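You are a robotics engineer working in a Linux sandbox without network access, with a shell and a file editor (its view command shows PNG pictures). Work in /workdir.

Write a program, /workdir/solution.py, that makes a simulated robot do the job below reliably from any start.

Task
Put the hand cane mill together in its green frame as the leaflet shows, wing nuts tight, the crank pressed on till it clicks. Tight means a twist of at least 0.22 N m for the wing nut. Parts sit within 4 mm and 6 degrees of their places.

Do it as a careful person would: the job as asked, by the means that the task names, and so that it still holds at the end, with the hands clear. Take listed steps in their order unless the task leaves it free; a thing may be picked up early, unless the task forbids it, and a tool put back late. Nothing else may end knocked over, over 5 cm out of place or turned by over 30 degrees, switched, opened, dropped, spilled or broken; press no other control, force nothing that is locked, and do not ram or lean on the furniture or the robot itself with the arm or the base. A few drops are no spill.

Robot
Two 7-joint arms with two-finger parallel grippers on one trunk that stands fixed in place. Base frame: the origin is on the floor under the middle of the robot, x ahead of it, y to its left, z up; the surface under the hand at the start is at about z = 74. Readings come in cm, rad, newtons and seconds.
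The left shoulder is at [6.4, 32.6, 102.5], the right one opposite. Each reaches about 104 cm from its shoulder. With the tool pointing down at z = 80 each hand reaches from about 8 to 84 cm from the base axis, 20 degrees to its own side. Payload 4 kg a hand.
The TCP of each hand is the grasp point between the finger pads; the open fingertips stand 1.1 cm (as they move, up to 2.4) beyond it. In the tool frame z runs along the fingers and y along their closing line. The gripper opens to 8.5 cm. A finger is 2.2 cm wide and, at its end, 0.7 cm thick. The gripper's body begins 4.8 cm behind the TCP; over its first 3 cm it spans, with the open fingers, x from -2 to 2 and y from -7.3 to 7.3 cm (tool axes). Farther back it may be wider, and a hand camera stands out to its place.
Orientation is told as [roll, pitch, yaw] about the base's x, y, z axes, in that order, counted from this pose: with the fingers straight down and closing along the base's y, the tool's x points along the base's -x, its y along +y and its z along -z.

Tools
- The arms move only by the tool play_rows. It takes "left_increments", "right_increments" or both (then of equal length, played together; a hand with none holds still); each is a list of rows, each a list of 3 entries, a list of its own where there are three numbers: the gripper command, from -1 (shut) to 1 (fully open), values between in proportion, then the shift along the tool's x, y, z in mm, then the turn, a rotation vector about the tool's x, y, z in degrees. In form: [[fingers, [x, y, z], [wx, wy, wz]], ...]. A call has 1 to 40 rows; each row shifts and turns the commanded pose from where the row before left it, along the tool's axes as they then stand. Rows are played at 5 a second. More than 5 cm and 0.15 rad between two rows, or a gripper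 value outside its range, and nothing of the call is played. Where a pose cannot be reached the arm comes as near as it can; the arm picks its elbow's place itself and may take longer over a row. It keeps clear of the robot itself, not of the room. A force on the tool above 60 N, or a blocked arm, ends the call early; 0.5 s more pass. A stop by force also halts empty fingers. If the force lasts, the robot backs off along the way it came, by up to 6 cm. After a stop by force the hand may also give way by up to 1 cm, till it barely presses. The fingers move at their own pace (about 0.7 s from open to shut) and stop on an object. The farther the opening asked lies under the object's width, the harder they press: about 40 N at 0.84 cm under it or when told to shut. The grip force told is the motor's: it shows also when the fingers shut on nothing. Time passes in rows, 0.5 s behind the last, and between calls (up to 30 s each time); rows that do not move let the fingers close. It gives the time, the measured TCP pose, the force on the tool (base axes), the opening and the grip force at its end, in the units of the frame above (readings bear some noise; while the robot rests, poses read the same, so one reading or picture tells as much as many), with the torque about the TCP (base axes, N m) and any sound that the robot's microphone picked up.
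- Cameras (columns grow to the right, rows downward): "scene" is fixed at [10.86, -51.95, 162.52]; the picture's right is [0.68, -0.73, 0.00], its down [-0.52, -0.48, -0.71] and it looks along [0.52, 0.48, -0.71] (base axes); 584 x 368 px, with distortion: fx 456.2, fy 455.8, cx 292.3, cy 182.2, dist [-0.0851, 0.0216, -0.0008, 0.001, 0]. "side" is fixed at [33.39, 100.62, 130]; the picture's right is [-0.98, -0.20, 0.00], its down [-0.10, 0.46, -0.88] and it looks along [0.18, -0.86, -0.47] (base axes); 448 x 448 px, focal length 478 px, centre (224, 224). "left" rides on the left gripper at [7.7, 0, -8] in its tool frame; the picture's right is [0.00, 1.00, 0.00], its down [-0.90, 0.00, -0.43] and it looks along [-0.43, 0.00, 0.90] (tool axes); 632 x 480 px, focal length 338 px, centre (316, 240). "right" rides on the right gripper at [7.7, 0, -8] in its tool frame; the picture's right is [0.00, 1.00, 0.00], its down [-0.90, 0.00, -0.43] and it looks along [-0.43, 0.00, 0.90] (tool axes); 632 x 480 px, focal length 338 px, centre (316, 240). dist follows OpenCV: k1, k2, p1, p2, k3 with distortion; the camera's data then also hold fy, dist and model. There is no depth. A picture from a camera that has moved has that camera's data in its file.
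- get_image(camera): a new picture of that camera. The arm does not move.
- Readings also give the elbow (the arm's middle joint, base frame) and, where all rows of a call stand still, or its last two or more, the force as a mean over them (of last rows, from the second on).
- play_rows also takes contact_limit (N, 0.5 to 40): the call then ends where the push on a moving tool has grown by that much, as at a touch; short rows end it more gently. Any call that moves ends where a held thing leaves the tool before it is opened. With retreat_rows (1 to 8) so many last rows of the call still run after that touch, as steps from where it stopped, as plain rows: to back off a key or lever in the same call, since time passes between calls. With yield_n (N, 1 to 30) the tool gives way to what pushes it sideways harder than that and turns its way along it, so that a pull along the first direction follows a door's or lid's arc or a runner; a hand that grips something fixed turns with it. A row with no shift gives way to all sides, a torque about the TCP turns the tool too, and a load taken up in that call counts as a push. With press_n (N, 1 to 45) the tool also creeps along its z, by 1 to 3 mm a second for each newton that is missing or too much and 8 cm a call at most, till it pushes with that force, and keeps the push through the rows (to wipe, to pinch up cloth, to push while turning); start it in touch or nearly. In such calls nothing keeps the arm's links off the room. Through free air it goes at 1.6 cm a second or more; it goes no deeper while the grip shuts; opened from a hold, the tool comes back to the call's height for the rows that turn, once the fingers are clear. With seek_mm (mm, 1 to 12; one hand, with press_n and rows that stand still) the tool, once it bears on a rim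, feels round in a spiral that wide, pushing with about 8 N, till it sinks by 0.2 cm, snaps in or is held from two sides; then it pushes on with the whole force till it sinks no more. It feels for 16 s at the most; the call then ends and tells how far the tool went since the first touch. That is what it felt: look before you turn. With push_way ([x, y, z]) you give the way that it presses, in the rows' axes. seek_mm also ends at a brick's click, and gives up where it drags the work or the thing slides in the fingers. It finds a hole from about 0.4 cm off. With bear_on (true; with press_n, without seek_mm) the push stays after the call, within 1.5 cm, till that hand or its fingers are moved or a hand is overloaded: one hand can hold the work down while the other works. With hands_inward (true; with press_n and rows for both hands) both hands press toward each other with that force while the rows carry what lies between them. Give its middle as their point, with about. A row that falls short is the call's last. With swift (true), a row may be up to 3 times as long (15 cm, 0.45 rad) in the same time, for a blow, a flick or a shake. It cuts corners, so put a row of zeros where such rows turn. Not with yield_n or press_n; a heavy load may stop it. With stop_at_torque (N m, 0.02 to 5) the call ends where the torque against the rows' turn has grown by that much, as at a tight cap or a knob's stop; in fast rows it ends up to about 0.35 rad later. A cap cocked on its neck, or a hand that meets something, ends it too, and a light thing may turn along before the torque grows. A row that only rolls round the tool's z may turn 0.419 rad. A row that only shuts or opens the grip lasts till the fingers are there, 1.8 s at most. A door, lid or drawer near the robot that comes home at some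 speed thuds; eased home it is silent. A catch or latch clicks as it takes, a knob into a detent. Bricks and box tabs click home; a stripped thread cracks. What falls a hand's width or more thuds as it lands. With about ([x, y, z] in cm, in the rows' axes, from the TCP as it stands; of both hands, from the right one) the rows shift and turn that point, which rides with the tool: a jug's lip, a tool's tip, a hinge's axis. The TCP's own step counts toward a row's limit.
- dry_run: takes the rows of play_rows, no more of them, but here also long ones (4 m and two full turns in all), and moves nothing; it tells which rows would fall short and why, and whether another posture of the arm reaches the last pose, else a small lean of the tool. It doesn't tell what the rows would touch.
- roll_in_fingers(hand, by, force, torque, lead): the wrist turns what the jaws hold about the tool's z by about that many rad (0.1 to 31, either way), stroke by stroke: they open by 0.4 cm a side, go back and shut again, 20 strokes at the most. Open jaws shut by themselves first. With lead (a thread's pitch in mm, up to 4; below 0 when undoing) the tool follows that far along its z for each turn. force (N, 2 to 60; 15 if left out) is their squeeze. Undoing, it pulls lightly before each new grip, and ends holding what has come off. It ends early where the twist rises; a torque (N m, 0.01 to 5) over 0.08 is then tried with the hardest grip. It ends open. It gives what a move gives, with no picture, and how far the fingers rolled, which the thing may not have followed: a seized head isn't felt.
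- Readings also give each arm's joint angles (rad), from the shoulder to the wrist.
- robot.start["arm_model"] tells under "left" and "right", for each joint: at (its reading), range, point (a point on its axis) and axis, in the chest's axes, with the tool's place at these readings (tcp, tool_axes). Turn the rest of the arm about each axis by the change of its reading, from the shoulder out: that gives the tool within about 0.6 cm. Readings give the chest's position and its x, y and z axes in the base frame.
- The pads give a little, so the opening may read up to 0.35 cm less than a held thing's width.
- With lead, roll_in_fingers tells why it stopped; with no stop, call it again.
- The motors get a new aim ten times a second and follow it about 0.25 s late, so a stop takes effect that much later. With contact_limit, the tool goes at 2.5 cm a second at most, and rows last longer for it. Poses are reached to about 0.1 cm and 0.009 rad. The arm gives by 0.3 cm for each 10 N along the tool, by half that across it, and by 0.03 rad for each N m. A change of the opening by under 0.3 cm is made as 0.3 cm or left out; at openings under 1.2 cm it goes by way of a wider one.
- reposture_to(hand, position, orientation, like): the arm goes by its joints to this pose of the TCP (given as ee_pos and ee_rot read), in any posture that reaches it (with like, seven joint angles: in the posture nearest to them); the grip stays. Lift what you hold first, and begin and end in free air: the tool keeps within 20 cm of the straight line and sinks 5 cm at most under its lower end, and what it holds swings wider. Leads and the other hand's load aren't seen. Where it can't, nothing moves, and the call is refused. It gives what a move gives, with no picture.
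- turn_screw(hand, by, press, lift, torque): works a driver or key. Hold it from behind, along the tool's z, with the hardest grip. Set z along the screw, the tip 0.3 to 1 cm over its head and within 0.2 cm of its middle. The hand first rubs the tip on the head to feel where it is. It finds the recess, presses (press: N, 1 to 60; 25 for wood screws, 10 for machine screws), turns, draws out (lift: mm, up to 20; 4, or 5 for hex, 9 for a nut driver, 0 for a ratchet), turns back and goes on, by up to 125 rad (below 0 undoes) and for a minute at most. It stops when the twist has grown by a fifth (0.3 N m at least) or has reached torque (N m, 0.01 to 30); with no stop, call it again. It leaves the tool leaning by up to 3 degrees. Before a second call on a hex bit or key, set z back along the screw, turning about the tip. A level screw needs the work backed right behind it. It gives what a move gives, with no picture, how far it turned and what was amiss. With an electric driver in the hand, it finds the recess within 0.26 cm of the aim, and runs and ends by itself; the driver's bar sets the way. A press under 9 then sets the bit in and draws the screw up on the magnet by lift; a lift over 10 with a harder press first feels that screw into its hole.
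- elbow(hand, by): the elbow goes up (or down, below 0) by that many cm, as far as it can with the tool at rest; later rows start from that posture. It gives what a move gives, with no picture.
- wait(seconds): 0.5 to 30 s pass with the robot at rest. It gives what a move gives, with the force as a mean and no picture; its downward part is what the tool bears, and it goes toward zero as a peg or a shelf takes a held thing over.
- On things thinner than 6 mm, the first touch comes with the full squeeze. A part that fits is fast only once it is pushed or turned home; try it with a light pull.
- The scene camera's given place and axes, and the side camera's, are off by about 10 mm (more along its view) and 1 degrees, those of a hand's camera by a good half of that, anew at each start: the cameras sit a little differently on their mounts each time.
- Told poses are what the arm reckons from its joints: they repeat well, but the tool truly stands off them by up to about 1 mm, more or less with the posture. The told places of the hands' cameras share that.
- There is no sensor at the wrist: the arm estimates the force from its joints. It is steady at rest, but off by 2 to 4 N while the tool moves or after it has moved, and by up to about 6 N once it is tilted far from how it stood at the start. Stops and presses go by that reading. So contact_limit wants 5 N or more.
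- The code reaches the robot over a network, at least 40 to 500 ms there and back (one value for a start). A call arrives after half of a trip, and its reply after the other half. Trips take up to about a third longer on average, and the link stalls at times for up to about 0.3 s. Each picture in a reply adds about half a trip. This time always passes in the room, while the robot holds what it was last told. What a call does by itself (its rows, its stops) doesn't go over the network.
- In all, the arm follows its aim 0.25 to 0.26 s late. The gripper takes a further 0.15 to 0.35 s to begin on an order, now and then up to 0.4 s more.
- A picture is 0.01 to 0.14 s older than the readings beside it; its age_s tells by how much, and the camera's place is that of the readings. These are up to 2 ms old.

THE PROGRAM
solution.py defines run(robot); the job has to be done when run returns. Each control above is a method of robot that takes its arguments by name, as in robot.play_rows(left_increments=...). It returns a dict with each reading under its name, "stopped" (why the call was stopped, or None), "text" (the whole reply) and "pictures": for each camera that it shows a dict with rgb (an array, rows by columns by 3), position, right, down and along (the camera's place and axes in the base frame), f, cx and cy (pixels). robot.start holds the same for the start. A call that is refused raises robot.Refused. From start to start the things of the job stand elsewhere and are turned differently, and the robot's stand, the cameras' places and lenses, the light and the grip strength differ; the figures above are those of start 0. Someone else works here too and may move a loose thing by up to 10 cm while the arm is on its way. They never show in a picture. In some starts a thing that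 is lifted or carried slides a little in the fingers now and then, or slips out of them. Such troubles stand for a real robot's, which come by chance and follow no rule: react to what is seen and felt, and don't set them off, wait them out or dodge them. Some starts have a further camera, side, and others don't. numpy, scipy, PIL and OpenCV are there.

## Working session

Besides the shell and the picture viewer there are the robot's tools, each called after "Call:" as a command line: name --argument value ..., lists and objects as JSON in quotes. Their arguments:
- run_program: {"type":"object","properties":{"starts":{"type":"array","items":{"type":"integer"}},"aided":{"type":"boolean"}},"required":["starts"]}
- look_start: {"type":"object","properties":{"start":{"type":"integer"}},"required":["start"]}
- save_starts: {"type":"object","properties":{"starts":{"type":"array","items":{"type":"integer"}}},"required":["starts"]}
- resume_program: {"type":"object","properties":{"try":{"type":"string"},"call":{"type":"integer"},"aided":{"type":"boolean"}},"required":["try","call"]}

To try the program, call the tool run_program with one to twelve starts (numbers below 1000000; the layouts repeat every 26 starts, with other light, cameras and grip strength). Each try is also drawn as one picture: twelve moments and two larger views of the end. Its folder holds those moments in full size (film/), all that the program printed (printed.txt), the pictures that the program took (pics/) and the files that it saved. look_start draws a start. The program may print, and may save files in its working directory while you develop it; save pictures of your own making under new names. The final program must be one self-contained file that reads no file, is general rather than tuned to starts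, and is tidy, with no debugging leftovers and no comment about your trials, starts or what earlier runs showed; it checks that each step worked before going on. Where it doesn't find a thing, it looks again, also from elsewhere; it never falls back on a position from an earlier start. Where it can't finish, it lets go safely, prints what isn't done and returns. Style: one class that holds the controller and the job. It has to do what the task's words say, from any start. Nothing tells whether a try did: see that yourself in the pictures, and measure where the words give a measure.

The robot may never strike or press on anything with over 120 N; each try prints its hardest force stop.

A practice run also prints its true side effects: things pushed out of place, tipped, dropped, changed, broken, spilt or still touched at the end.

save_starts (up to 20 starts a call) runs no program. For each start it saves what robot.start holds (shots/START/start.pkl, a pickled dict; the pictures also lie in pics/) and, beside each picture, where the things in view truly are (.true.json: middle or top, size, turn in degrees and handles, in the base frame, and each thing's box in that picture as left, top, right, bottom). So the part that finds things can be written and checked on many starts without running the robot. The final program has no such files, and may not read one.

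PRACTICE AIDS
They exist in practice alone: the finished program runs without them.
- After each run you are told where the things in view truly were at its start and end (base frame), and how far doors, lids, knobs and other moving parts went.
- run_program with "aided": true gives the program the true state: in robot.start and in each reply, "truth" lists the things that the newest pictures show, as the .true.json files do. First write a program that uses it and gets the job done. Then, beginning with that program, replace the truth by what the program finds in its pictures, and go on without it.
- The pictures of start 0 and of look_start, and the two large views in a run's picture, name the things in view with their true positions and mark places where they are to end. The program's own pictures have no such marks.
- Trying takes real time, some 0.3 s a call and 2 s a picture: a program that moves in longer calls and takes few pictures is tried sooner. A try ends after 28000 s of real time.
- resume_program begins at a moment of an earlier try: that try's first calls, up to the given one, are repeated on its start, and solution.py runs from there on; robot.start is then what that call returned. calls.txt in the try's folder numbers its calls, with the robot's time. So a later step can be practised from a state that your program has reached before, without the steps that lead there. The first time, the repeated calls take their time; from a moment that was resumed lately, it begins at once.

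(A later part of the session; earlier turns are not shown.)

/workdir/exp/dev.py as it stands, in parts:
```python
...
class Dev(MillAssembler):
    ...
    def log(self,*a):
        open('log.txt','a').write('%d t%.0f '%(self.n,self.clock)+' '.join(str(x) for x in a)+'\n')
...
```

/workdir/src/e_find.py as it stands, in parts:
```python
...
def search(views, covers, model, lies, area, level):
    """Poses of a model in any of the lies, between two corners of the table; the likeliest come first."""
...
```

```bash
cd /workdir; cat src/k_skills.py
```

```text
    # ------------------------------------------------------------ handling

    def take(self, thing, leg):
        """Grips a thing, looking at it on the way; tells whether it lay as planned."""
        arm, grasp, planned = leg.arm, leg.grasp, thing.pose
        opening, T = grasp.width + (RELEASE if leg.start.seat else SLACK), planned @ grasp.tool
        narrow = min(arm.opening, max(opening, 1.3))
        if self.room(arm.at, narrow) < min(0.5, self.room(arm.at, arm.opening)):    # the fingers lengthen as they shut
            self.glide(arm, backed(arm, arm.at, 4))
        arm.opening = narrow
        for back in (9, 4):
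            if back == 9:
                self.travel(arm, backed(arm, T, back))
            elif not self.feel(arm, backed(arm, T, back)):
                raise RuntimeError(f"something is in the way to the {thing.kind.name}")
            arm.opening = max(opening, 1.3)
            thing.seen = self.check_place(thing, self.look(arm))
            T = level_change(planned, thing.pose, thing.kind.model.middle) @ planned @ grasp.tool
            if not thing.seen or unlike(planned @ grasp.tool, T) > 1.2:
                return False
        if not self.feel(arm, backed(arm, T, 3.5), T @ shift(z=-0.6)) or (
                not self.feel(arm, T, pace=0.2) and apart(arm.at, T)[0] > 0.3):
            self.glide(arm, backed(arm, T, 4))
            raise RuntimeError(f"the fingers struck the {thing.kind.name}")
        if place(T, hand_model(grasp.width).fingers.corners)[:, 2].min() < self.level + 0.35:
            self.feel(arm, moved(T, -1.2 * Z), force=5, pace=0.12)
            T = moved(T, ((arm.at - T)[2, 3] + SKIM) * Z)
            self.glide(arm, T)
        if grasp.width > 1.5:
            self.set_fingers(arm, grasp.width - 0.25)
        self.set_fingers(arm, 0)
        if not max(grasp.width - grasp.give, EMPTY) < arm.width < grasp.width + 0.3:
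            self.let_go(arm, opening)
            raise RuntimeError(f"the fingers missed the {thing.kind.name}")
        thing.source, arm.held, self.clicked = None if leg.start.seat else thing.pose, thing, False
        arm.grip = Record(tool=inv(thing.pose) @ T, width=grasp.width, planned=grasp, doubt=0.06)
        return True

    def lift(self, arm, stop):
        """Takes the held thing up from where it lay."""
        if not self.feel(arm, *(moved(arm.at, (T - stop.pose)[:3, 3]) for T in stop.path[-2::-1]), force=25):
            self.let_go(arm, arm.grip.width + RELEASE)
            raise RuntimeError("the part doesn't come up")

    def pluck(self, thing, step):
        """Takes up a thing that none of its proper grips can take, by any other grip, or else a part that is in its way."""
        def room(other):
            return gap(thing.kind.model, thing.pose, other.kind.model, other.pose, 5)

        neighbours = [other for other in self.others(thing) if other.kind.pinches and not other.fitted and room(other) < 5]
        for part in [thing, *sorted(neighbours, key=room)]:
            if not part.seen:
                self.find_again(part)
            leg = self.plan_rough(part, step)
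            if leg:
                self.aim = leg.arm, part.pose @ leg.grasp.tool
                if self.take(part, leg):
                    self.lift(leg.arm, leg.start)
                return
        thing.seen = False
        raise RuntimeError(f"no grip takes the {thing.kind.name}")

    def let_go(self, arm, opening):
        arm.held = None
        self.set_fingers(arm, max(opening, 1.3))
        self.glide(arm, backed(arm, arm.at, 4))

    def put_down(self, arm, stop):
        self.travel(arm, stop.path[0] @ arm.grip.tool)
        self.check_grip(arm, self.look(arm))
        T = stop.pose @ arm.grip.tool
        if not self.feel(arm, moved(T, 0.5 * Z)):
            self.glide(arm, moved(T, LIFT[0]))
            raise RuntimeError(f"something lies under the {arm.held.kind.name}")
        self.feel(arm, moved(T, -0.05 * Z), force=5, pace=0.15)
        arm.held.pose = stop.rest
        self.let_go(arm, arm.grip.width + SLACK)

    def set_aside(self, arm):
        """Puts down what the hand holds by feel alone, and as nearly upright as it knows."""
        thing = arm.held
        spot = min(self.free_spots(thing), key=lambda spot: np.linalg.norm(spot - (52, -28 * arm.side, self.level)))
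        tools = np.array([moved(leaning(lean, toward, roll), spot + 4 * Z)
                          for lean in (0, 25, 50) for toward in range(0, 360, 30) for roll in (0, 180)])
        hovers = moved(tools, 2 * thing.kind.model.radius * Z)
        costs = (np.maximum(*(postures(arm, T)[1].min(1) for T in (tools, hovers))) + self.ill_luck(arm, tools)
                 + 3 * tools[:, 2, 2] - thing.kind.model.radius * (tools @ inv(arm.grip.tool))[:, 2, 2])
        best = min(range(len(tools)), key=lambda k: costs[k] + 20 * (self.room(tools[k], FULL_OPEN, apart_from=thing) < 0.5))
        self.aim = arm, tools[best]
        self.travel(arm, hovers[best])
        self.feel(arm, moved(tools[best], -2 * Z), force=6)
        self.let_go(arm, FULL_OPEN)
        thing.seen = False

    def sight(self, arm, stop):
        """Measures the held part and the frame in one picture; returns the stop's path as it is seen from here."""
        view = self.look(arm)
        self.check_grip(arm, view)
        drift = self.drift(view, stop.path[-2][:3, 3])
        return [drift @ T for T in stop.path]

    def line_up(self, arm, stop):
        """Brings the held part exactly before its seat; returns the rest of its way, for the tool."""
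        for tries in range(3):
            path = self.sight(arm, stop)
            miss = unlike(arm.held.pose, path[-2])
            if miss < 0.08 or tries == 2:
                return [T @ arm.grip.tool for T in path[-2:]]
            self.glide(arm, between(arm.at, path[-2] @ arm.grip.tool, 0.6 if tries or miss < 0.15 else 1))

    def insert(self, arm, stop):
        """Brings the held part to its seat, gently."""
        name = arm.held.kind.name
        self.travel(arm, stop.path[0] @ arm.grip.tool)
        if name == "crank":     # the wrist bears its push best with the elbow high
            self.call("elbow", hand=arm.name, by=20)
        path = self.sight(arm, stop)
        if self.crowding(arm.held, stop, arm, arm.grip.planned) == np.inf:
            raise RuntimeError(f"the {name} has slid in the fingers")
        arm.way_out = [path[0] @ arm.grip.tool]
        for T in path[1:-1]:
            if not self.feel(arm, T @ arm.grip.tool, force=8):
                raise RuntimeError(f"the {name} touched something on its way in")
            arm.way_out.insert(0, arm.at)
        way = unit((path[-1] - path[-2])[:3, 3])
        for aside, tolerance in ((0, 0.35), (0, 0.45), (0.13, 0.45), (-0.13, 0.45)):
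            before, home = self.line_up(arm, stop)
            off = aside * unit(np.cross(way, home[:3, 1]))
            if not self.feel(arm, moved(before, off), moved(home, off + 0.1 * way), force=8, pace=0.3):
                arm.grip.doubt = 0.05
            seat = self.sight(arm, stop)[-1]
            if unlike(arm.held.pose, seat) < tolerance:
                return
            self.glide(arm, moved(arm.at, (before - arm.at)[:3, 3] @ way * way))
        raise RuntimeError(f"the {name} doesn't go in")

    def press_on(self, arm, stop):
        """Presses the crank onto its spigot till it clicks."""
        way, straight = unit((stop.path[-1] - stop.path[-2])[:3, 3]), arm.at[:3, :3]
        for force in (28, 35, 42):
            if not self.press(arm, [arm.at] * 10, way, force) or self.clicked:
                break
        self.press(arm, [arm.at] * 10, way, 2)
        self.glide(arm, pose(arm.at[:3, 3], straight))
        if not self.clicked and self.feel(arm, moved(arm.at, -1.0 * way), force=10, pace=0.1):
            raise RuntimeError("the crank doesn't click")

    def roll(self, arm, degrees, sink=0.0, **options):
        """Turns the hand about its own axis, clockwise from above; tells whether nothing stopped it."""
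        count = int(abs(degrees) / 12.1) + 1
        shares = np.arange(1, count + 1) / count
        return self.play(arm, [arm.at @ turn(Z, degrees * share) @ shift(z=sink * share) for share in shares], **options)

    def tighten(self, arm, idle):
        """Turns a nut on in small steps; tells whether the twist rose well over its idle reading."""
        twists = [0]
        while arm.width > EMPTY and len(twists) < 10:
            self.roll(arm, 4)
            twists.append(arm.torque[2] - idle)
            if np.mean(twists[-2:]) > TIGHT or arm.width > 0.55 and twists[-1] > 0.6 * TIGHT:
                return True
        return False

    def screw_down(self, arm, stop):
        """Turns a nut down its stud by half turns, holding its wings by their faces, till it is tight."""
        nut, arm.held = arm.held, None
        grip = pose(arm.grip.planned.tool[2, 3] * Z, DOWN[:3, :3])
        idle, tight = [0], False
        for stroke in range(40):
            angle = np.clip(100 - arm.wound, 20, 240)
            if EMPTY < arm.width < 0.8:
                if self.roll(arm, angle, PITCH * angle / 360, stop_at_torque=0.35, **({} if stroke else {"press_n": 4})):
                    idle.append(arm.torque[2])
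                else:
                    tight = self.tighten(arm, np.mean(idle))
            self.set_fingers(arm, NUT_OPENING)
            if arm.wound > 40 and not tight:
                self.roll(arm, -180)
            wings = self.measure_nut(arm, nut, arm.at @ inv(grip), stop.rest)
            if tight and (nut.pose - stop.rest)[2, 3] < 0.3:
                stop.rest = pose(stop.rest[:3, 3], nut.pose[:3, :3])
                return
            if tight:
                raise RuntimeError("the wing nut jams on its stud")
            self.glide(arm, wings @ grip)
            self.set_fingers(arm, 0)
        raise RuntimeError("the wing nut doesn't get tight")

    def measure_nut(self, arm, nut, near, seat):
        """Measures how a nut stands on its stud; returns its pose as it is seen from here."""
        view = self.look(arm)
        drift = self.drift(view, seat[:3, 3])
        stud = place(drift, seat[:3, 3])
        for yaws, ups in (((0,), (0, 0.2, -0.2)), (range(-80, 100, 20), (0, 0.4, -0.4))):
            guesses = (shift(*stud[:2], near[2, 3] + up) @ turn(Z, azimuth(near[:3, 0]) + yaw) for yaw in yaws for up in ups)
            match = max((self.refit(nut, T, [view], T, [0.03, 0.03, 0.2, 0.003, 0.003, 0.1], (8, 5, 3)) for T in guesses),
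                        key=lambda match: match.support)
            if match.support > SURE:
                break
        if match.support < 0.35:
            nut.seen = False
            raise RuntimeError("the wing nut isn't seen on its stud")
        nut.pose = inv(drift) @ match.pose
        return shift(*stud[:2], match.pose[2, 3]) @ turn(Z, azimuth(match.pose[:3, 0]))

    def sits(self, arm, thing, seat):
        """Looks whether a part that was let go lies in its seat; the crank may have swung about its spigot."""
        swings = thing.kind.name == "crank"
        if swings:
            self.call("wait", seconds=4)
        view = self.look(arm)
        middle = place(seat, thing.kind.model.middle)
        drift = self.drift(view, middle)
        if swings:
            seat = inv(drift) @ max((self.refit(thing, drift @ seat @ turn(Y, angle), [view], drift @ seat,
                                                (0.01, 0.01, 0.01, 0.001, 0.2, 0.001), (14, 7, 4))
                                     for angle in range(0, 360, 15)), key=lambda match: match.matched * match.support).pose
        match = self.confirm(thing, drift @ seat, view, pose(middle), 0.05, [0.4] * 3 + [0.06] * 3,
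                             [drift @ moved(seat, up * Z) for up in (0.5, 1, 1.7, 2.5)])
        thing.pose, thing.seen = inv(drift) @ match.pose, match.support > 0.3
        return thing.seen and unlike(thing.pose, seat) < 0.4
```

```bash
cd /workdir; grep -n "TABLE" src/*.py | head; sed -n 1,400p runs/038_start65/log.txt | grep -n -i -E "trouble|guard|find|slip|left the" | head -60; sed -n 285,312p runs/038_start65/calls.txt | cut -c1-220
```

```text
src/e_find.py:6:TABLE = np.array([(-40.5, -68.5), (40, 68.5)])   # just inside two of its corners, from the frame that is bolted to it
src/i_sight.py:56:        return not thing.kind.pinches or ((corners > TABLE[0]) & (corners < TABLE[1])).all()
src/i_sight.py:182:                match = self.best_match(thing, views, self.frame.pose[:2, 3] + TABLE, lies, count=8)
src/j_plan.py:14:        grid = grid[np.abs(grid[:, 1] - self.frame.pose[1, 3]) < TABLE[1, 1] - 12]
26:43 t90  survey gear guard q0.73 [ 82.66 -40.63  79.58]
36:43 t90 SURVEY [('frame', [62.8, 0.7]), ('leaflet', [94.5, 3.8]), ('long roller', [57.3, 27.3]), ('short roller', [65.6, 27.6]), ('roller rest', [61.4, 27.3]), ('juice pan', [42.6, 17.5]), ('pulp strainer', [85.0, 36.6]), ('gear guard', [82.7, -40.6]), ('top bridge', [42.6, -25.4]), ('feed chute', [67.3, -54.7]), ('crank', [64.2, -38.2]), ('tall block', [79.6, -1.8]), ('tall block', [59.4, -22.7]), ('short block', [76.5, -8.3]), ('short block', [44.3, -7.3]), ('wing nut', [50.6, -9.7]), ('wing nut', [66.9, -20.4])]
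86:83 t213 TROUBLE the pulp strainer touched something on its way in ['File "solution.py", line 1722, in fit', 'ile "solution.py", line 1858, in advance', 'ile "solution.py", line 1675, in advance', 'File "solution.py", line 1549, in insert']
286:250 t530 FIND short block
290:260 t548  find short block 3 q0.79 [36.93 -8.71 75.65] [-0.  0.  1.] []
320:283 t588 PLAN gear guard right  w6.2 lean45@-72 cam-72 -> lean45@90 cam90 [64.    9.07 79.08] cpu1.6
322:286 t595  place gear guard True q0.83 L771 [ 82.66 -40.65  79.57] d [ 0.01  0.03 -0.01] [ 0.12 -0.01  0.23]
324:288 t599  place gear guard True q0.84 L966 [ 82.64 -40.63  79.57] d [ 0.01 -0.02  0.  ] [-0.02  0.02 -0.04]
328:294 t609  grip gear guard q0.85 L869 d [0.15 0.01 0.1 ] [ 0.22 -0.04 -0.05] w 6.2
330:294 t609 PLAN gear guard right held w6.2 lean45@-72 cam-72 -> lean45@90 cam90 [64.    9.07 79.08] cpu0.6
331:296 t614   rows 40 {} [82.09, -38.72, 108.82] F [-3.0, -1.2, 2.8] T 0.47 w 0.2 stopped in row 10 (right hand): the held thing left the tool; the commanded pose is now the measured one
333:296 t614 TROUBLE stopped in row 10 (right hand): the held thing left the tool ['File "solution.py", line 1540, in insert', 'File "solution.py", line 973, in travel', 'solution.py", line 1788, in follow_route', '"solution.py", line 956, in follow_route']
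337:298 t619 FIND gear guard
341:308 t637  find gear guard 3 q0.32 [101.32 -21.37  77.16] [-1.  0. -0.] []
346:317 t676  find gear guard 3 q0.00 [ 83.61 -40.52  79.58] [0. 0. 1.] []
351:326 t712  find gear guard 3 q0.34 [ 66.66 -35.74  79.56] [-0. -0.  1.] []
356:335 t752  find gear guard 3 q0.00 [ 83.61 -40.52  79.58] [0. 0. 1.] []
361:344 t791  find gear guard 3 q0.00 [ 83.61 -40.52  79.58] [0. 0. 1.] []
366:353 t833  find gear guard 2 q0.00 [ 83.61 -40.52  79.58] [0. 0. 1.] []
371:362 t861  find gear guard 3 q0.00 [ 83.61 -40.52  79.58] [0. 0. 1.] []
377:373 t911  find gear guard 3 q0.00 [ 83.61 -40.52  79.58] [0. 0. 1.] []
382:382 t946  find gear guard 3 q0.00 [ 83.61 -40.52  79.58] [0. 0. 1.] []
388:393 t994  find gear guard 3 q0.00 [ 83.61 -40.52  79.58] [0. 0. 1.] []
393:402 t1030  find gear guard 3 q0.00 [ 83.61 -40.52  79.58] [0. 0. 1.] []
398:411 t1062  find gear guard 3 q0.00 [ 83.61 -40.52  79.58] [0. 0. 1.] []
285 595.2 s play_rows
286 595.6 s get_image
287 599.0 s play_rows
288 599.4 s get_image
289 602.4 s play_rows
290 604.2 s play_rows
291 606.0 s play_rows
292 607.5 s play_rows
293 609.2 s play_rows
294 609.6 s get_image
295 611.1 s dry_run
296 614.0 s play_rows
297 615.9 s wait
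298 618.8 s play_rows
299 619.2 s dry_run
300 623.1 s play_rows
301 625.2 s play_rows
302 625.6 s get_image
303 626.3 s dry_run
304 629.9 s play_rows
305 630.4 s get_image
306 631.0 s dry_run
307 637.1 s play_rows
308 637.5 s get_image
309 660.8 s dry_run
310 664.7 s play_rows
311 665.1 s get_image
312 665.8 s dry_run
```

```bash
cd /workdir; cat src/f_arm.py; cat exp/dev.py | head -150
```

```text
# ---------------------------------------------------------------- the arms

DOWN = turn(Y, 180)
MOUNT = pose((7.707, 0, -7.94)) @ turn(Y, -25.52) @ turn(Z, 90)
SWIVELS = np.radians(np.arange(-30, 76, 15))


def make_arm(name, joints, chest):
    """An arm's measures, taken from its model with all joints turned back to zero."""
    T, points, axes = chest, [], []
    for at, point, axis in zip(joints["at"], joints["point"], unit(np.array(joints["axis"]))):
        points.append(place(T, point))
        axes.append(T[:3, :3] @ axis)
        T = T @ pose(point) @ turn(axis, -np.degrees(at)) @ inv(pose(point))
    tool = T @ pose(joints["tcp"], Rotation.from_matrix(np.transpose(joints["tool_axes"])).as_matrix())
    upper, fore, hand = np.diff([points[1][2], points[3][2], points[5][2], tool[2, 3]])
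    return Record(name=name, side=np.sign(axes[0][2]), shoulder=np.r_[points[0][:2], points[1][2]], upper=upper,
                  fore=fore, hand=hand, upright=tool[:3, :3], limits=np.array(joints["range"]).T,
                  mount=MOUNT, opening=FULL_OPEN, held=None, grip=None, parked=False, way_out=[])


def bend(axes, way):
    """Turns axes about their z and then their y till z points along the way: both angles and the new axes."""
    x, y, z = np.moveaxis(np.einsum("...ji,...j->...i", axes, way), -1, 0)
    spin, lean = np.arctan2(y, x), np.arccos(z.clip(-1, 1))
    across = np.einsum("...ij,...j->...i", axes, np.stack([-np.sin(spin), np.cos(spin), 0 * x], -1))
    return spin, lean, np.stack([np.cross(across, way), across, way], -1)


def postures(arm, poses):
    """For each pose the joint angles at several places of the elbow and wrist, and how awkward each is."""
    poses = np.asarray(poses)[:, None]
    reach = poses[..., :3, 3] - arm.hand * poses[..., :3, 2] - arm.shoulder
    span, way = np.linalg.norm(reach, axis=-1, keepdims=True), unit(reach)
    along = ((arm.upper ** 2 - arm.fore ** 2 + span ** 2) / (2 * span)).clip(-arm.upper, arm.upper)
    up = unit(Z - way * way[..., 2:])
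    outward = np.cos(SWIVELS)[:, None] * up + arm.side * np.sin(SWIVELS)[:, None] * np.cross(way, up)
    elbow = along * way + np.sqrt(arm.upper ** 2 - along ** 2) * outward
    q1, q2, axes = bend(np.eye(3), unit(elbow))
    q3, q4, axes = bend(axes, unit(reach - elbow))
    backward = np.abs(q1) + np.abs(q3) > np.pi
    q1, q2, q3 = q1 + np.pi * backward, np.where(backward, -q2, q2), q3 + np.pi * backward
    q5, q6, axes = bend(axes, poses[..., :3, 2] + 0 * elbow)
    rolled = np.swapaxes(axes, -1, -2) @ poses[..., :3, :3] @ arm.upright.T
    q7 = np.arctan2(rolled[..., 1, 0], rolled[..., 0, 0])
    angles = np.concatenate([np.stack([q1, q2, -q3, q4, -q5, q6, -q7], -1),
                             np.stack([q1, q2, -q3, q4, np.pi - q5, -q6, np.pi - q7], -1)], 1)
    angles = (angles * np.resize((arm.side, 1), 7) + np.pi) % (2 * np.pi) - np.pi
    margin = np.minimum(angles - arm.limits[0], arm.limits[1] - angles).min(-1)
    stretch = span[..., 0] - arm.upper - arm.fore
    cramped = (16 - reach[..., 0]).clip(0) + 1.5 * (arm.side * reach[..., 1] - 52).clip(0)
    cost = (4 * (0.3 - margin).clip(0) + 3 * (0.45 - np.abs(angles[..., 5])).clip(0) + 0.05 * (stretch + 6).clip(0) ** 2
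            + 0.5 * np.abs(np.tile(SWIVELS, 2) - 0.45) + 0.3 * np.abs(angles[..., 4]) + 0.1 * cramped
            + 1.5 * (angles[..., 5] < 0) + 0.5 * (np.abs(angles[..., 6]) - 2).clip(0))
    return angles, np.where((margin < 0.05) | (stretch > -0.3), np.inf, cost)


def posture_for(arm, T):
    """The most comfortable joint angles at a pose."""
    angles, cost = postures(arm, [T])
    return angles[0, cost.argmin()]


def reaches(arm, poses):
    return np.isfinite(postures(arm, poses)[1].min(1))


def leaning(lean, toward, roll):
    """A tool that leans from the vertical toward an azimuth; at roll 0 its camera is on that side."""
    return turn(Z, toward) @ turn(Y, 180 - lean) @ turn(Z, 180 + roll)


def looking(tool, target, distance):
    """The tool, shifted so that its camera looks at the target from a distance."""
    camera = tool @ MOUNT
    return moved(tool, target - camera[:3, 3] - distance * camera[:3, 2])


def drawn_in(arm, T):
    """T, leant away from the shoulder and then brought toward it, as far as it takes to be within easy reach."""
    outward = unit((T[:3, 3] - arm.shoulder) * (1, 1, 0))
    for lean, back in [(lean, 0) for lean in range(0, 30, 3)] + [(30, back) for back in range(40)]:
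        near = pose(T[:3, 3] - back * outward, (turn(np.cross(outward, Z), lean * (T[2, 2] < -0.6)) @ T)[:3, :3])
        if np.linalg.norm(place(near, -arm.hand * Z) - arm.shoulder) < arm.upper + arm.fore - 1.5:
            break
    return near


def backed(arm, T, back):
    """The tool drawn back along its fingers, as straight as the arm's reach allows."""
    return drawn_in(arm, T @ shift(z=-back))


def sweep(A, B, winding=0, pace=None):
    """Poses from A to B, with so many further whole turns about the tool's z.

    They lie a pace apart; with no pace they are set for a brisk move that starts and ends softly.
    """
    axis = np.cross(A[:3, 2], B[:3, 2])
    swing = np.degrees(np.arctan2(np.linalg.norm(axis), A[:3, 2] @ B[:3, 2]))
    left = inv(turn(unit(axis), swing) @ A) @ B
    roll = np.degrees(np.arctan2(left[1, 0], left[0, 0])) + 360 * winding
    length = apart(A, B)[0]
    count = int(max(length / pace if pace else max(length / 3, length ** 0.5), np.hypot(swing, roll) / 5.4)) + 1
    shares = np.arange(1, count + 1) / count
    return [pose(A[:3, 3] + share * (B - A)[:3, 3], (turn(unit(axis), share * swing) @ A @ turn(Z, share * roll))[:3, :3])
            for share in (shares if pace else shares ** 2 * (3 - 2 * shares))]


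def through(poses, pace=None):
    return [T for A, B in zip(poses, poses[1:]) for T in sweep(A, B, 0, pace)]


def rows_for(start, poses, opening):
    steps = [untwist(inv(A) @ B) for A, B in zip([start] + poses, poses)]
    return [[2 * opening / FULL_OPEN - 1, (10 * step[:3]).tolist(), np.degrees(step[3:]).tolist()] for step in steps]


def unwinds(arm, poses):
    """Whether the last joint would have to pass its end on the way through the poses."""
    return bool((np.abs(np.diff(postures(arm, poses)[0][:, len(SWIVELS) // 2, 6])) > np.pi).any())


import pickle,time,base64,zlib,traceback
np.set_printoptions(precision=2,suppress=True,linewidth=190)
class Dev(MillAssembler):
    verbose=False;setbacks=[];aim=None;finding=False;truth=();clicked=False;n=0;clock=0;tag='';pic=0
    def log(self,*a):
        open('log.txt','a').write('%d t%.0f '%(self.n,self.clock)+' '.join(str(x) for x in a)+'\n')
    def call(self,name,**k):
        r=super().call(name,**k);self.n+=1;self.clock=r.get('clock',self.clock);self.last=r
        if name=='get_image':
            self.pic=self.n;self.truth=r.get('truth') or ()
            if isinstance(self.truth,dict): self.truth=self.truth.get('things',())
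        elif name=='play_rows':
            h='left' if 'left_increments' in k else 'right'
            if self.verbose or r['stopped'] or len(k)>1 or abs(k[h+'_increments'][0][2][2]-4)<1e-3: self.log('  rows',len(k[h+'_increments']),{a:b for a,b in k.items() if 'incr' not in a},r[h+'_ee_pos'],'F',r[h+'_wrist_force'],'T',r[h+'_wrist_torque'][2],'w',r[h+'_gripper_width'],(r['stopped'] or '')[:110])
            extra=[x for x in r if not x.startswith(('left_','right_','chest','clock','text','stopped','pictures','truth')) and 'joints allow' not in x]
            if extra: self.log('  extra',{x:r[x] for x in extra})
        else: self.log(' ',name,r['stopped'],*([r['text'][:150],r[k['hand']+'_joint angles']] if name=='elbow' else []))
        return r
    drops=None
    def follow_route(self,arm,target):
        if DROP and arm.held:
            if self.drops is None: self.rng=np.random.default_rng(int(abs(self.frame.pose[0,3])*1e5));self.drops={k for k in range(14) if self.rng.random()<DROP};self.log('DROPS',self.drops)
            path=next(self.routes(arm,target),None)
            if self.k in self.drops and path and self.rng.random()<.8:
                self.drops.remove(self.k);n=min(len(path),int(self.rng.integers(3,12)));self.play(arm,path[:n]);self.log('DROPPED',arm.held.kind.name,arm.held.pose[:3,3])
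                self.set_fingers(arm,min(arm.grip.width+.8,8.5));self.call('wait',seconds=1);self.set_fingers(arm,0);raise RuntimeError('dropped')
        t=time.process_time();c=self.clock;ok=super().follow_route(arm,target)
        self.log(' route',arm.name,ok,target[:3,3],'err',np.round(apart(arm.at,target),2),'cpu%.1f %.0fs'%(time.process_time()-t,self.clock-c),np.array(self.last.get(arm.name+'_joint angles',0)));return ok
    def look(self,arm):
        v=super().look(arm);v.n=self.n;v.im=None;v.width=arm.width;self.view=v;return v
    def draw(self,v,thing,T):
        if v.im is None: v.im=cv2.resize(v.rgb,None,fx=1.5,fy=1.5,interpolation=cv2.INTER_CUBIC)
        C=inv(v.camera)@T;s=sight_of(v,thing.kind.model,C,self.blockers(v,thing),3);m=misses(s,place(C,s.points),0.9)[1]
        for p,w in zip(s.start,m): cv2.circle(v.im,tuple(np.round((p+.5)*1.5-.5).astype(int)),1,(0,255,255) if w>.4 else (255,0,0),-1)
        cv2.imwrite('o%04d.jpg'%v.n,v.im[...,::-1])
        return (s.length@np.minimum(1.3*m,1))/(s.length.sum()+60),s.length.sum()
    def dump(self,v,what,thing,T):
        pickle.dump(dict(what=what,rgb=v.rgb,f=v.focal,c=v.centre+.5,tool=v.tool,camera=v.camera,widths=[a.width for a in self.arms],width=v.width,thing=([t is thing for t in self.things]+[True]).index(True),before=T,after=thing.pose,truth=self.truth,level=self.level,things=[(t.kind.name,t.pose) for t in self.things]),open('v%04d_%s.pkl'%(v.n,what),'wb'))
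    def check_place(self,thing,v):
        T=thing.pose;ok=super().check_place(thing,v);d=untwist(inv(T)@thing.pose);self.dump(v,'place',thing,T)
        self.log(' place',thing.kind.name,ok,'q%.2f L%.0f'%self.draw(v,thing,thing.pose),place(thing.pose,thing.kind.model.middle),'d',d[:3],np.degrees(d[3:]));return ok
    def best_match(self,thing,views,*a,**k):
        m=super().best_match(thing,views,*a,**k)
        if self.finding:
            self.dump(views[-1],'find',thing,m.pose);self.log(' find',thing.kind.name,len(views),'q%.2f'%m.support,place(m.pose,thing.kind.model.middle),m.pose[2,:3],self.true(thing))
            if m.support: self.draw(views[-1],thing,m.pose)
        elif not hasattr(thing,'seen'): self.log(' survey',thing.kind.name,'q%.2f'%m.support,place(m.pose,thing.kind.model.middle))
        return m
    def tumbled_match(self,thing,views,*a):
        t=time.process_time();m=super().tumbled_match(thing,views,*a);self.log(' tumbled q%.2f'%m.support,place(m.pose,thing.kind.model.middle),m.pose[2,:3],'cpu%.0f'%(time.process_time()-t))
        for v in views[:-1]: self.dump(v,'find',thing,m.pose)
        return m
    def true(self,thing):
        w=thing.kind.name.split()
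        return [(t['centre'],t['yaw'],t['tilt']) for t in self.truth if all(x in t['name'] for x in w)]
    def find_again(self,thing):
        self.finding=True;self.log('FIND',thing.kind.name)
        try: super().find_again(thing)
        finally: self.finding=False
    def plan_rough(self,thing,step):
        t=time.process_time();f=super().plan_rough(thing,step);T=f and thing.pose@f.grasp.tool;self.log('ROUGH',f and (f.arm.name,f.grasp.width,T[:3,2],T[:3,1]),'cpu%.1f'%(time.process_time()-t));return f
    def set_aside(self,arm):
        self.log('ASIDE');super().set_aside(arm)
    def check_grip(self,arm,v):
        G=arm.grip.tool;th=arm.held;T=th.pose
        try: super().check_grip(arm,v)
        finally:
            d=untwist(shift(z=-1.5)@inv(arm.grip.tool)@G@shift(z=1.5));self.dump(v,'grip',th,T)
            self.log(' grip',th.kind.name,'q%.2f L%.0f'%self.draw(v,th,th.pose),'d',d[:3],np.degrees(d[3:]),'w',arm.width)
    def drift(self,v,near):
        D=self.D=super().drift(v,near);self.log(' drift q%.2f L%.0f'%self.draw(v,self.frame,D@self.frame.pose),place(D,near)-near,np.degrees(untwist(D)[3:]));return D
    def sight(self,arm,stop):
        p=super().sight(arm,stop);d=arm.held.pose@inv(p[-1])
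        self.log(' off seat',arm.held.pose[:3,3]-p[-1][:3,3],np.degrees(untwist(d)[3:]));return p
    def sits(self,arm,thing,seat):
        ok=super().sits(arm,thing,seat);self.dump(self.view,'sits',thing,seat);self.log('SITS',thing.kind.name,ok,'q%.2f L%.0f'%self.draw(self.view,thing,self.D@thing.pose),thing.pose[:3,3]-seat[:3,3],np.degrees(untwist(thing.pose@inv(seat))[3:]));return ok
    def measure_nut(self,arm,nut,near,seat):
        T=super().measure_nut(arm,nut,near,seat);self.dump(self.view,'nut',nut,near);self.log(' nut','q%.2f L%.0f'%self.draw(self.view,nut,self.D@nut.pose),nut.pose[:3,3]-seat[:3,3],'vs hand',T[:3,3]-near[:3,3]);return T
    def tighten(self,arm,idle):
        ok=super().tighten(arm,idle);self.log(' tighten',ok,arm.torque[2],idle,arm.width);return ok
    def plan(self,thing,step):
        t=time.process_time();leg=super().plan(thing,step)
        if not leg: self.log('PLAN none',thing.kind.name);return leg
        def de(T):
            z=T[:3,2];return 'lean%.0f@%.0f cam%.0f'%(np.degrees(np.arccos(-z[2].clip(-1,1))),np.degrees(np.arctan2(z[1],z[0])),np.degrees(np.arctan2(T[1,0],T[0,0])))
        self.log('PLAN',thing.kind.name,leg.arm.name,'held' if leg.arm.held else '','w%.1f'%leg.grasp.width,de(thing.pose@leg.grasp.tool),'->',de(leg.stop.pose@leg.grasp.tool),leg.stop.pose[:3,3],'cpu%.1f'%(time.process_time()-t));return leg
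    def calibrate(self,arm,views):
        super().calibrate(arm,views);x=untwist(inv(MOUNT)@arm.mount);self.log('CAL',arm.name,x[:3],np.degrees(x[3:]),self.frame.pose[:3,3],np.degrees(untwist(self.frame.pose)[5]).round(2))
    def survey(self):
        super().survey()
        self.log('SURVEY',[(t.kind.name,place(t.pose,t.kind.model.middle)[:2].round(1).tolist()) for t in self.things])
    def report(self,trouble):
        self.log('TROUBLE',trouble,[l.strip()[-40:] for l in traceback.format_exc().split('\n') if 'File' in l][-4:]);print(self.n,trouble)
    def fit(self,step):
        self.k=[i for i,s in enumerate(make_steps()) if s.name==step.name and np.allclose(s.seats[0],step.seats[0])][0];super().fit(step)
    def advance(self,thing,step):
        self.save();return super().advance(thing,step)
    def save(self):
        st=dict(k=self.k,level=self.level,clock=self.clock,n=self.n,things=[dict(vars(t),kind=t.kind.name) for t in self.things],arms=[dict(vars(a),held=[t is a.held for t in self.things].index(True) if a.held else None) for a in self.arms])
        pickle.dump(st,open('s%04d.pkl'%self.n,'wb'));self.log('STATE step',self.k)
    def load(self,st):
        self.kinds=make_kinds();self.level=st['level'];self.k=st['k'];self.n=st['n'];self.clock=st['clock']
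        self.things=[Record(**dict(dict(seen=True,seats=[],searches=0),**dict(t,kind=self.kinds[t['kind']]))) for t in st['things']];self.frame=self.things[0]
        self.arms=[Record(**dict(dict(dict(way_out=[]),**a),held=None if a['held'] is None else self.things[a['held']])) for a in st['arms']]
class Counting:
    def __init__(s,robot): s.r=robot;s.start=robot.start;s.Refused=robot.Refused
    def __getattr__(s,n): return getattr(s.r,n)
    def dry_run(s,**k):
        r=s.r.dry_run(**k);s.m.n+=1
        if 'short' in r['text']: s.m.log('  dry',r['text'][:200])
        return r
def start_dev(robot):
    c=Counting(robot)
    if STATE: m=Dev.__new__(Dev);m.robot=c;m.troubles=(RuntimeError,ValueError,robot.Refused);m.load(pickle.loads(zlib.decompress(base64.b64decode(STATE))));m.last={}
    else: m=Dev(c);m.k=0;m.last={}
    c.m=m
    return m
```

```bash
cd /workdir; ls runs/038_start65/film; ls runs/038_start65/pics | sed -n 1,200p | tr '\n' ' ' | cut -c1-1500; sed -n 325,345p runs/038_start65/log.txt | cut -c1-230; tail -12 runs/038_start65/log.txt | cut -c1-200
```

```text
00_0s.png
01_40s.png
02_73s.png
03_149s.png
04_188s.png
05_283s.png
06_361s.png
07_497s.png
08_616s.png
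09_892s.png
10_1086s.png
11_1264s.png
000_left.json 000_left.png 000_right.json 000_right.png 000_scene.json 000_scene.png 000_side.json 000_side.png 005_left.json 005_left.png 008_left.json 008_left.png 012_left.json 012_left.png 016_left.json 016_left.png 020_left.json 020_left.png 024_left.json 024_left.png 028_left.json 028_left.png 029_right.json 029_right.png 037_right.json 037_right.png 040_right.json 040_right.png 044_right.json 044_right.png 047_right.json 047_right.png 051_right.json 051_right.png 055_right.json 055_right.png 063_left.json 063_left.png 066_left.json 066_left.png 072_left.json 072_left.png 076_left.json 076_left.png 079_left.json 079_left.png 081_left.json 081_left.png 083_left.json 083_left.png 087_left.json 087_left.png 090_left.json 090_left.png 093_left.json 093_left.png 098_left.json 098_left.png 102_left.json 102_left.png 108_left.json 108_left.png 111_left.json 111_left.png 115_left.json 115_left.png 117_left.json 117_left.png 119_left.json 119_left.png 122_left.json 122_left.png 127_left.json 127_left.png 129_left.json 129_left.png 136_left.json 136_left.png 139_left.json 139_left.png 141_left.json 141_left.png 144_left.json 144_left.png 147_left.json 147_left.png 153_right.json 153_right.png 155_right.json 155_right.png 161_right.json 161_right.png 165_right.json 165_right.png 175_left.json 175_left.png 177_left.json 177_left.png 183_left.json 183_left.png 187_left.json 187_left.png 189_left.json 189_left.png 191_left.json 191_left.png 193_left.json 193_left.png 196_left.json 19
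289 t602   rows 8 {'contact_limit': 7} [82.08, -38.76, 85.23] F [-1.6, -1.5, 1.9] T 0.2 w 7.36 
290 t604   rows 4 {'contact_limit': 7} [82.09, -39.0, 84.56] F [-0.3, -1.0, 1.1] T 0.27 w 7.36 
293 t609   rows 4 {'contact_limit': 25} [82.09, -39.0, 86.57] F [-1.0, -2.8, -1.1] T 0.25 w 6.2 
294 t609  grip gear guard q0.85 L869 d [0.15 0.01 0.1 ] [ 0.22 -0.04 -0.05] w 6.2
294 t609 STATE step 8
294 t609 PLAN gear guard right held w6.2 lean45@-72 cam-72 -> lean45@90 cam90 [64.    9.07 79.08] cpu0.6
296 t614   rows 40 {} [82.09, -38.72, 108.82] F [-3.0, -1.2, 2.8] T 0.47 w 0.2 stopped in row 10 (right hand): the held thing left the tool; the commanded pose is now the measured one
296 t614   extra {'heard': 'thud'}
296 t614 TROUBLE stopped in row 10 (right hand): the held thing left the tool ['File "solution.py", line 1540, in insert', 'File "solution.py", line 973, in travel', 'solution.py", line 1788, in follow_route', '"solution.py", line
297 t616   wait None
298 t619   rows 10 {'contact_limit': 20} [82.07, -38.78, 113.89] F [-1.8, -1.2, 2.0] T 0.36 w 0.0 
298 t619 STATE step 8
298 t619 FIND gear guard
300 t623  route right True [ 80.26 -40.19  98.12] err [0.13 0.43] cpu0.1 4s [-0.29  0.86 -0.49  0.92  0.47  1.   -0.24]
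304 t630  route right True [ 76.99 -44.39  96.79] err [0.05 0.21] cpu0.0 5s [-0.28  0.76 -0.23  1.09  0.18  0.87 -1.25]
307 t637  route right True [ 77.86 -35.44  96.79] err [0.17 0.12] cpu0.0 7s [-0.33  0.85 -0.71  1.07  0.72  0.98  0.75]
308 t637  find gear guard 3 q0.32 [101.32 -21.37  77.16] [-1.  0. -0.] []
308 t637  tumbled q0.00 [ 83.61 -40.52  79.58] [0. 0. 1.] cpu19
310 t665  route right True [ 80.73 -49.21  92.6 ] err [0.07 0.34] cpu0.0 28s [-0.38  0.95 -0.45  0.9   0.47  0.93 -0.24]
313 t669  route right True [ 76.98 -53.    91.27] err [0.12 0.24] cpu0.0 4s [-0.39  0.86 -0.22  1.08  0.2   0.79 -1.27]
316 t676  route right True [ 77.95 -41.52  96.55] err [0.07 0.19] cpu0.0 7s [-0.4   0.87 -0.71  1.06  0.74  0.99  0.71]
  File "solution.py", line 1654, in advance
    self.find_again(thing)
    ~~~~~~~~~~~~~~~^^^^^^^
  File "solution.py", line 1819, in find_again
    try: super().find_again(thing)
         ~~~~~~~~~~~~~~~~~~^^^^^^^
  File "solution.py", line 1255, in find_again
    raise LookupError(f"the {thing.kind.name} can't be found")
LookupError: the gear guard can't be found

460 t1262  route right True [ 56.   -52.   102.06] err [0.17 0.37] cpu0.0 28s [-0.51  0.39 -0.21  1.5   0.11  1.   -0.07]
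462 t1264  route left True [ 56.    52.   102.06] err [0.11 0.39] cpu0.0 2s [-0.74  0.44 -0.56  1.48  0.29  1.03 -0.21]
```

View /workdir/runs/038_start65/o0308.jpg

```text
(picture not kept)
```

```bash
cd /workdir; cat > tmp/slips.py <<'E'
import glob,re,numpy as np
for f in sorted(glob.glob('runs/0*/log.txt')):
    L=open(f).read().split('\n')
    for i,l in enumerate(L):
        if 'held thing left the tool' in l and 'rows' in l:
            m=re.search(r'rows (\d+) (\{.*?\}) \[(.*?)\].*row (\d+)',l)
            at=np.array(eval(m[3]))
            pl=[x for x in L[:i] if ' place ' in x and 'True' in x][-1]
            name=re.search(r'place (.*?) True',pl)[1]
            p=np.array(re.search(r'L\d+ \[(.*?)\]',pl)[1].split(),float)
            nx=[x for x in L[i:] if ' place '+name+' True' in x]
            q=np.array(re.search(r'L\d+ \[(.*?)\]',nx[0])[1].split(),float) if nx else None
            print(f[5:16].ljust(12),l.split()[0].rjust(4),name.ljust(13),'row',m[4].rjust(2),'of',m[1],'pick',p.round(0),'hand',at.round(0),'->',None if q is None else q.round(0),'' if q is None else 'roll %.0f'%np.linalg.norm((q-at)[:2]))
E
python tmp/slips.py
```

```text
012_start0/    92 juice pan     row  7 of 7 pick [69. 30. 76.] hand [57. 11. 93.] -> None 
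013_start2/    80 pulp strainer row  6 of 25 pick [74. 29. 75.] hand [68. 27. 96.] -> [70. 27. 75.] roll 2
014_start2/    80 pulp strainer row  6 of 25 pick [74. 29. 75.] hand [68. 27. 96.] -> [70. 28. 75.] roll 3
014_start4/   269 top bridge    row 11 of 16 pick [ 76. -23.  75.] hand [ 70. -15.  98.] -> [ 72. -21.  75.] roll 6
018_start0/   289 wing nut      row  1 of 1 pick [ 56. -28.  75.] hand [ 57. -29.  76.] -> [ 55. -25.  75.] roll 5
024_start0/   539 feed chute    row  7 of 22 pick [ 53. -33.  75.] hand [51.  3. 89.] -> None 
026_start23    57 juice pan     row  5 of 25 pick [75. 28. 76.] hand [74. 35. 92.] -> [73. 41. 76.] roll 6
026_start3/   445 wing nut      row  5 of 15 pick [ 56. -27.  75.] hand [ 56. -26.  93.] -> [ 56. -27.  75.] roll 0
026_start3/   465 wing nut      row  9 of 15 pick [ 56. -27.  75.] hand [ 57. -24.  98.] -> [ 56. -26.  75.] roll 2
026_start7/   534 wing nut      row 14 of 15 pick [44. 13. 75.] hand [63.  5. 96.] -> [62.  4. 92.] roll 1
030_start0/   492 wing nut      row  1 of 1 pick [ 55. -28.  75.] hand [ 55. -28.  77.] -> [ 55. -29.  75.] roll 1
031_start16   475 wing nut      row  4 of 40 pick [ 60. -26.  75.] hand [ 59. -26.  88.] -> None 
031_start2/   131 tall block    row  5 of 29 pick [ 36. -17.  76.] hand [ 37. -18.  95.] -> [ 40. -21.  76.] roll 4
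031_start23   299 short block   row  7 of 20 pick [ 54. -13.  76.] hand [ 54. -13.  99.] -> [ 60. -19.  76.] roll 8
033_start23    84 wing nut      row  1 of 8 pick [ 45. -18.  75.] hand [ 46. -18.  78.] -> None 
034_start33    57 juice pan     row  5 of 20 pick [76. 38. 76.] hand [70. 39. 92.] -> [76. 37. 76.] roll 6
034_start33   140 short roller  row  6 of 20 pick [63. 39. 78.] hand [63. 39. 98.] -> [64. 39. 78.] roll 0
034_start33   190 tall block    row  5 of 17 pick [49. 21. 76.] hand [49. 21. 95.] -> [46. 20. 75.] roll 4
034_start33   262 tall block    row  1 of 11 pick [ 63. -22.  76.] hand [ 63. -23.  82.] -> [ 63. -22.  76.] roll 0
034_start33   384 gear guard    row  7 of 11 pick [ 71. -42.  79.] hand [ 70. -40. 107.] -> [ 78. -34.  77.] roll 11
034_start42   439 wing nut      row  5 of 19 pick [ 47. -27.  75.] hand [ 47. -27.  94.] -> [ 47. -27.  75.] roll 0
034_start42   582 wing nut      row 12 of 12 pick [ 59. -33.  75.] hand [ 62. -16.  98.] -> [ 61. -21.  75.] roll 5
034_start49    83 pulp strainer row  9 of 9 pick [91. 44. 75.] hand [68. 50. 79.] -> [76. 48. 75.] roll 8
034_start49   119 pulp strainer row  5 of 5 pick [76. 42. 75.] hand [73. 47. 80.] -> [76. 42. 75.] roll 6
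034_start49   169 short roller  row  3 of 17 pick [60. 38. 77.] hand [60. 38. 86.] -> [60. 38. 78.] roll 0
034_start49   727 feed chute    row  3 of 10 pick [ 94. -25.  75.] hand [ 76. -32.  80.] -> [ 79. -30.  75.] roll 3
035_start28   260 short block   row 14 of 20 pick [ 43. -45.  76.] hand [ 54. -26.  98.] -> [ 51. -34.  76.] roll 8
035_start39   220 tall block    row 16 of 40 pick [41. 15. 76.] hand [45. 13. 99.] -> [41. 15. 76.] roll 5
038_start65   296 gear guard    row 10 of 40 pick [ 83. -41.  80.] hand [ 82. -39. 109.] -> None 
038_start67   435 wing nut      row  1 of 1 pick [ 44. -31.  75.] hand [ 44. -31.  76.] -> [ 44. -30.  75.] roll 1
038_start70   419 wing nut      row  1 of 1 pick [ 84. -22.  75.] hand [ 83. -22.  77.] -> [ 56. -33.  75.] roll 29
038_start74   246 short block   row 14 of 37 pick [ 47. -35.  76.] hand [ 50. -29.  97.] -> [ 31. -14.  76.] roll 23
038_start74   271 short block   row 13 of 40 pick [ 31. -14.  76.] hand [ 34. -15.  82.] -> [ 31. -23.  75.] roll 8
038_start74   410 wing nut      row  3 of 3 pick [ 53. -32.  75.] hand [43. 13. 77.] -> [41. 12. 75.] roll 2
```

```bash
cd /workdir; for s in 53 56 58 61 64 65 66 67 70 72 74 76; do echo "== $s: $(tail -1 runs/038_start$s/calls.txt)"; grep TROUBLE runs/038_start$s/log.txt | cut -c1-110; done
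```

```text
== 53: 636 1180.1 s play_rows
312 t584 TROUBLE the fingers missed the wing nut ['File "solution.py", line 1722, in fit', 'ile "solution.py",
== 56: 623 1077.7 s play_rows
== 58: 591 1018.9 s play_rows
== 61: 667 1264.8 s play_rows
619 t1183 TROUBLE the feed chute doesn't go in ['File "solution.py", line 1722, in fit', 'ile "solution.py", l
== 64: 627 1092.6 s play_rows
== 65: 462 1263.6 s play_rows
83 t213 TROUBLE the pulp strainer touched something on its way in ['File "solution.py", line 1722, in fit', 'i
296 t614 TROUBLE stopped in row 10 (right hand): the held thing left the tool ['File "solution.py", line 1540,
== 66: 594 1017.4 s play_rows
== 67: 608 1110.0 s play_rows
== 70: 627 1282.6 s play_rows
== 72: 588 1086.2 s play_rows
== 74: 709 1197.0 s play_rows
246 t418 TROUBLE stopped in row 14 (right hand): the held thing left the tool ['File "solution.py", line 1540,
271 t462 TROUBLE stopped in row 13 (right hand): the held thing left the tool ['le "solution.py", line 1495, i
377 t627 TROUBLE the wing nut isn't seen in the fingers ['ile "solution.py", line 1677, in advance', 'le "solu
411 t684 TROUBLE something lies under the wing nut ['File "solution.py", line 1722, in fit', 'ile "solution.py
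== 76: 587 1101.0 s play_rows
```

```bash
cd /workdir; ls -ld --time-style=full-iso runs/037_start28 runs/038_start* solution.py | awk '{print $6,$7,$9}'; echo; sed -n '/^30[0-9] /p;/^31[0-9] /p;/^32[0-5] /p' runs/038_start53/log.txt | cut -c1-200
```

```text
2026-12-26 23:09:27.857278855 runs/037_start28
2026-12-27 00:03:17.157396883 runs/038_start53
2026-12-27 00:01:47.109393592 runs/038_start56
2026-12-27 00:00:35.321390968 runs/038_start58
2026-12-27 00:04:59.377400619 runs/038_start61
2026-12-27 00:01:30.153392972 runs/038_start64
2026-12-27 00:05:18.081401303 runs/038_start65
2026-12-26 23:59:57.321389579 runs/038_start66
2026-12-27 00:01:31.637393026 runs/038_start67
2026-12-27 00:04:02.853398553 runs/038_start70
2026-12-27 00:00:54.577391672 runs/038_start72
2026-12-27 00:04:56.741400523 runs/038_start74
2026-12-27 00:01:34.041393114 runs/038_start76
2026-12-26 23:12:26.862030337 solution.py

301 t568  route right True [ 46.23 -34.39  85.43] err [0.17 0.32] cpu0.0 7s [-0.48  0.57 -0.72  1.97  0.67  0.8   1.52]
302 t568  place wing nut True q0.68 L325 [ 47.11 -35.66  74.56] d [-0.05  0.03  0.02] [ 0.31  0.88 -0.25]
303 t572   rows 10 {'contact_limit': 7} [46.58, -34.77, 80.51] F [-1.1, -0.7, 1.2] T 0.13 w 4.64 
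304 t572  place wing nut True q0.71 L431 [ 47.1  -35.63  74.56] d [ 0.01 -0.    0.03] [-0.24 -0.96  0.29]
305 t575   rows 8 {'contact_limit': 7} [46.81, -35.16, 77.1] F [-1.0, 0.0, 1.4] T 0.13 w 4.64 
306 t576   rows 4 {'contact_limit': 7} [46.76, -35.04, 76.57] F [0.0, -0.2, -0.8] T 0.2 w 4.64 
307 t578   rows 11 {'contact_limit': 5} [46.77, -35.07, 76.2] F [-1.1, -1.1, 1.1] T 0.19 w 4.64 stopped in row 5 (right hand): the force on the tool changed by as much as was asked; the commanded pose
312 t584 TROUBLE the fingers missed the wing nut ['File "solution.py", line 1722, in fit', 'ile "solution.py", line 1858, in advance', 'ile "solution.py", line 1668, in advance', 'File "solution.py", 
313 t586   wait None
313 t586 STATE step 10
313 t586 PLAN wing nut right  w3.4 lean6@-57 cam124 -> lean61@47 cam62 [58.84 38.72 74.41] cpu1.0
315 t589  route right True [ 46.23 -34.3   85.43] err [0.13 0.27] cpu0.0 2s [-0.48  0.56 -0.72  1.97  0.66  0.79  1.53]
316 t589  place wing nut False q0.05 L324 [ 47.1  -35.63  74.56] d [0. 0. 0.] [0. 0. 0.]
316 t589 STATE step 10
316 t589 FIND wing nut
318 t595  route right True [ 43.74 -35.41  93.1 ] err [0.11 0.15] cpu0.0 7s [-0.33  0.1  -0.27  2.31  0.09  0.3  -0.09]
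322 t601  route right True [ 40.61 -39.72  91.77] err [0.13 0.34] cpu0.0 4s [-0.37  0.07 -0.1   2.4  -0.3   0.25 -0.74]
325 t607  route right True [ 41.18 -30.74  91.77] err [0.17 0.46] cpu0.0 6s [-0.23  0.09 -0.38  2.39  0.47  0.28  0.58]
```

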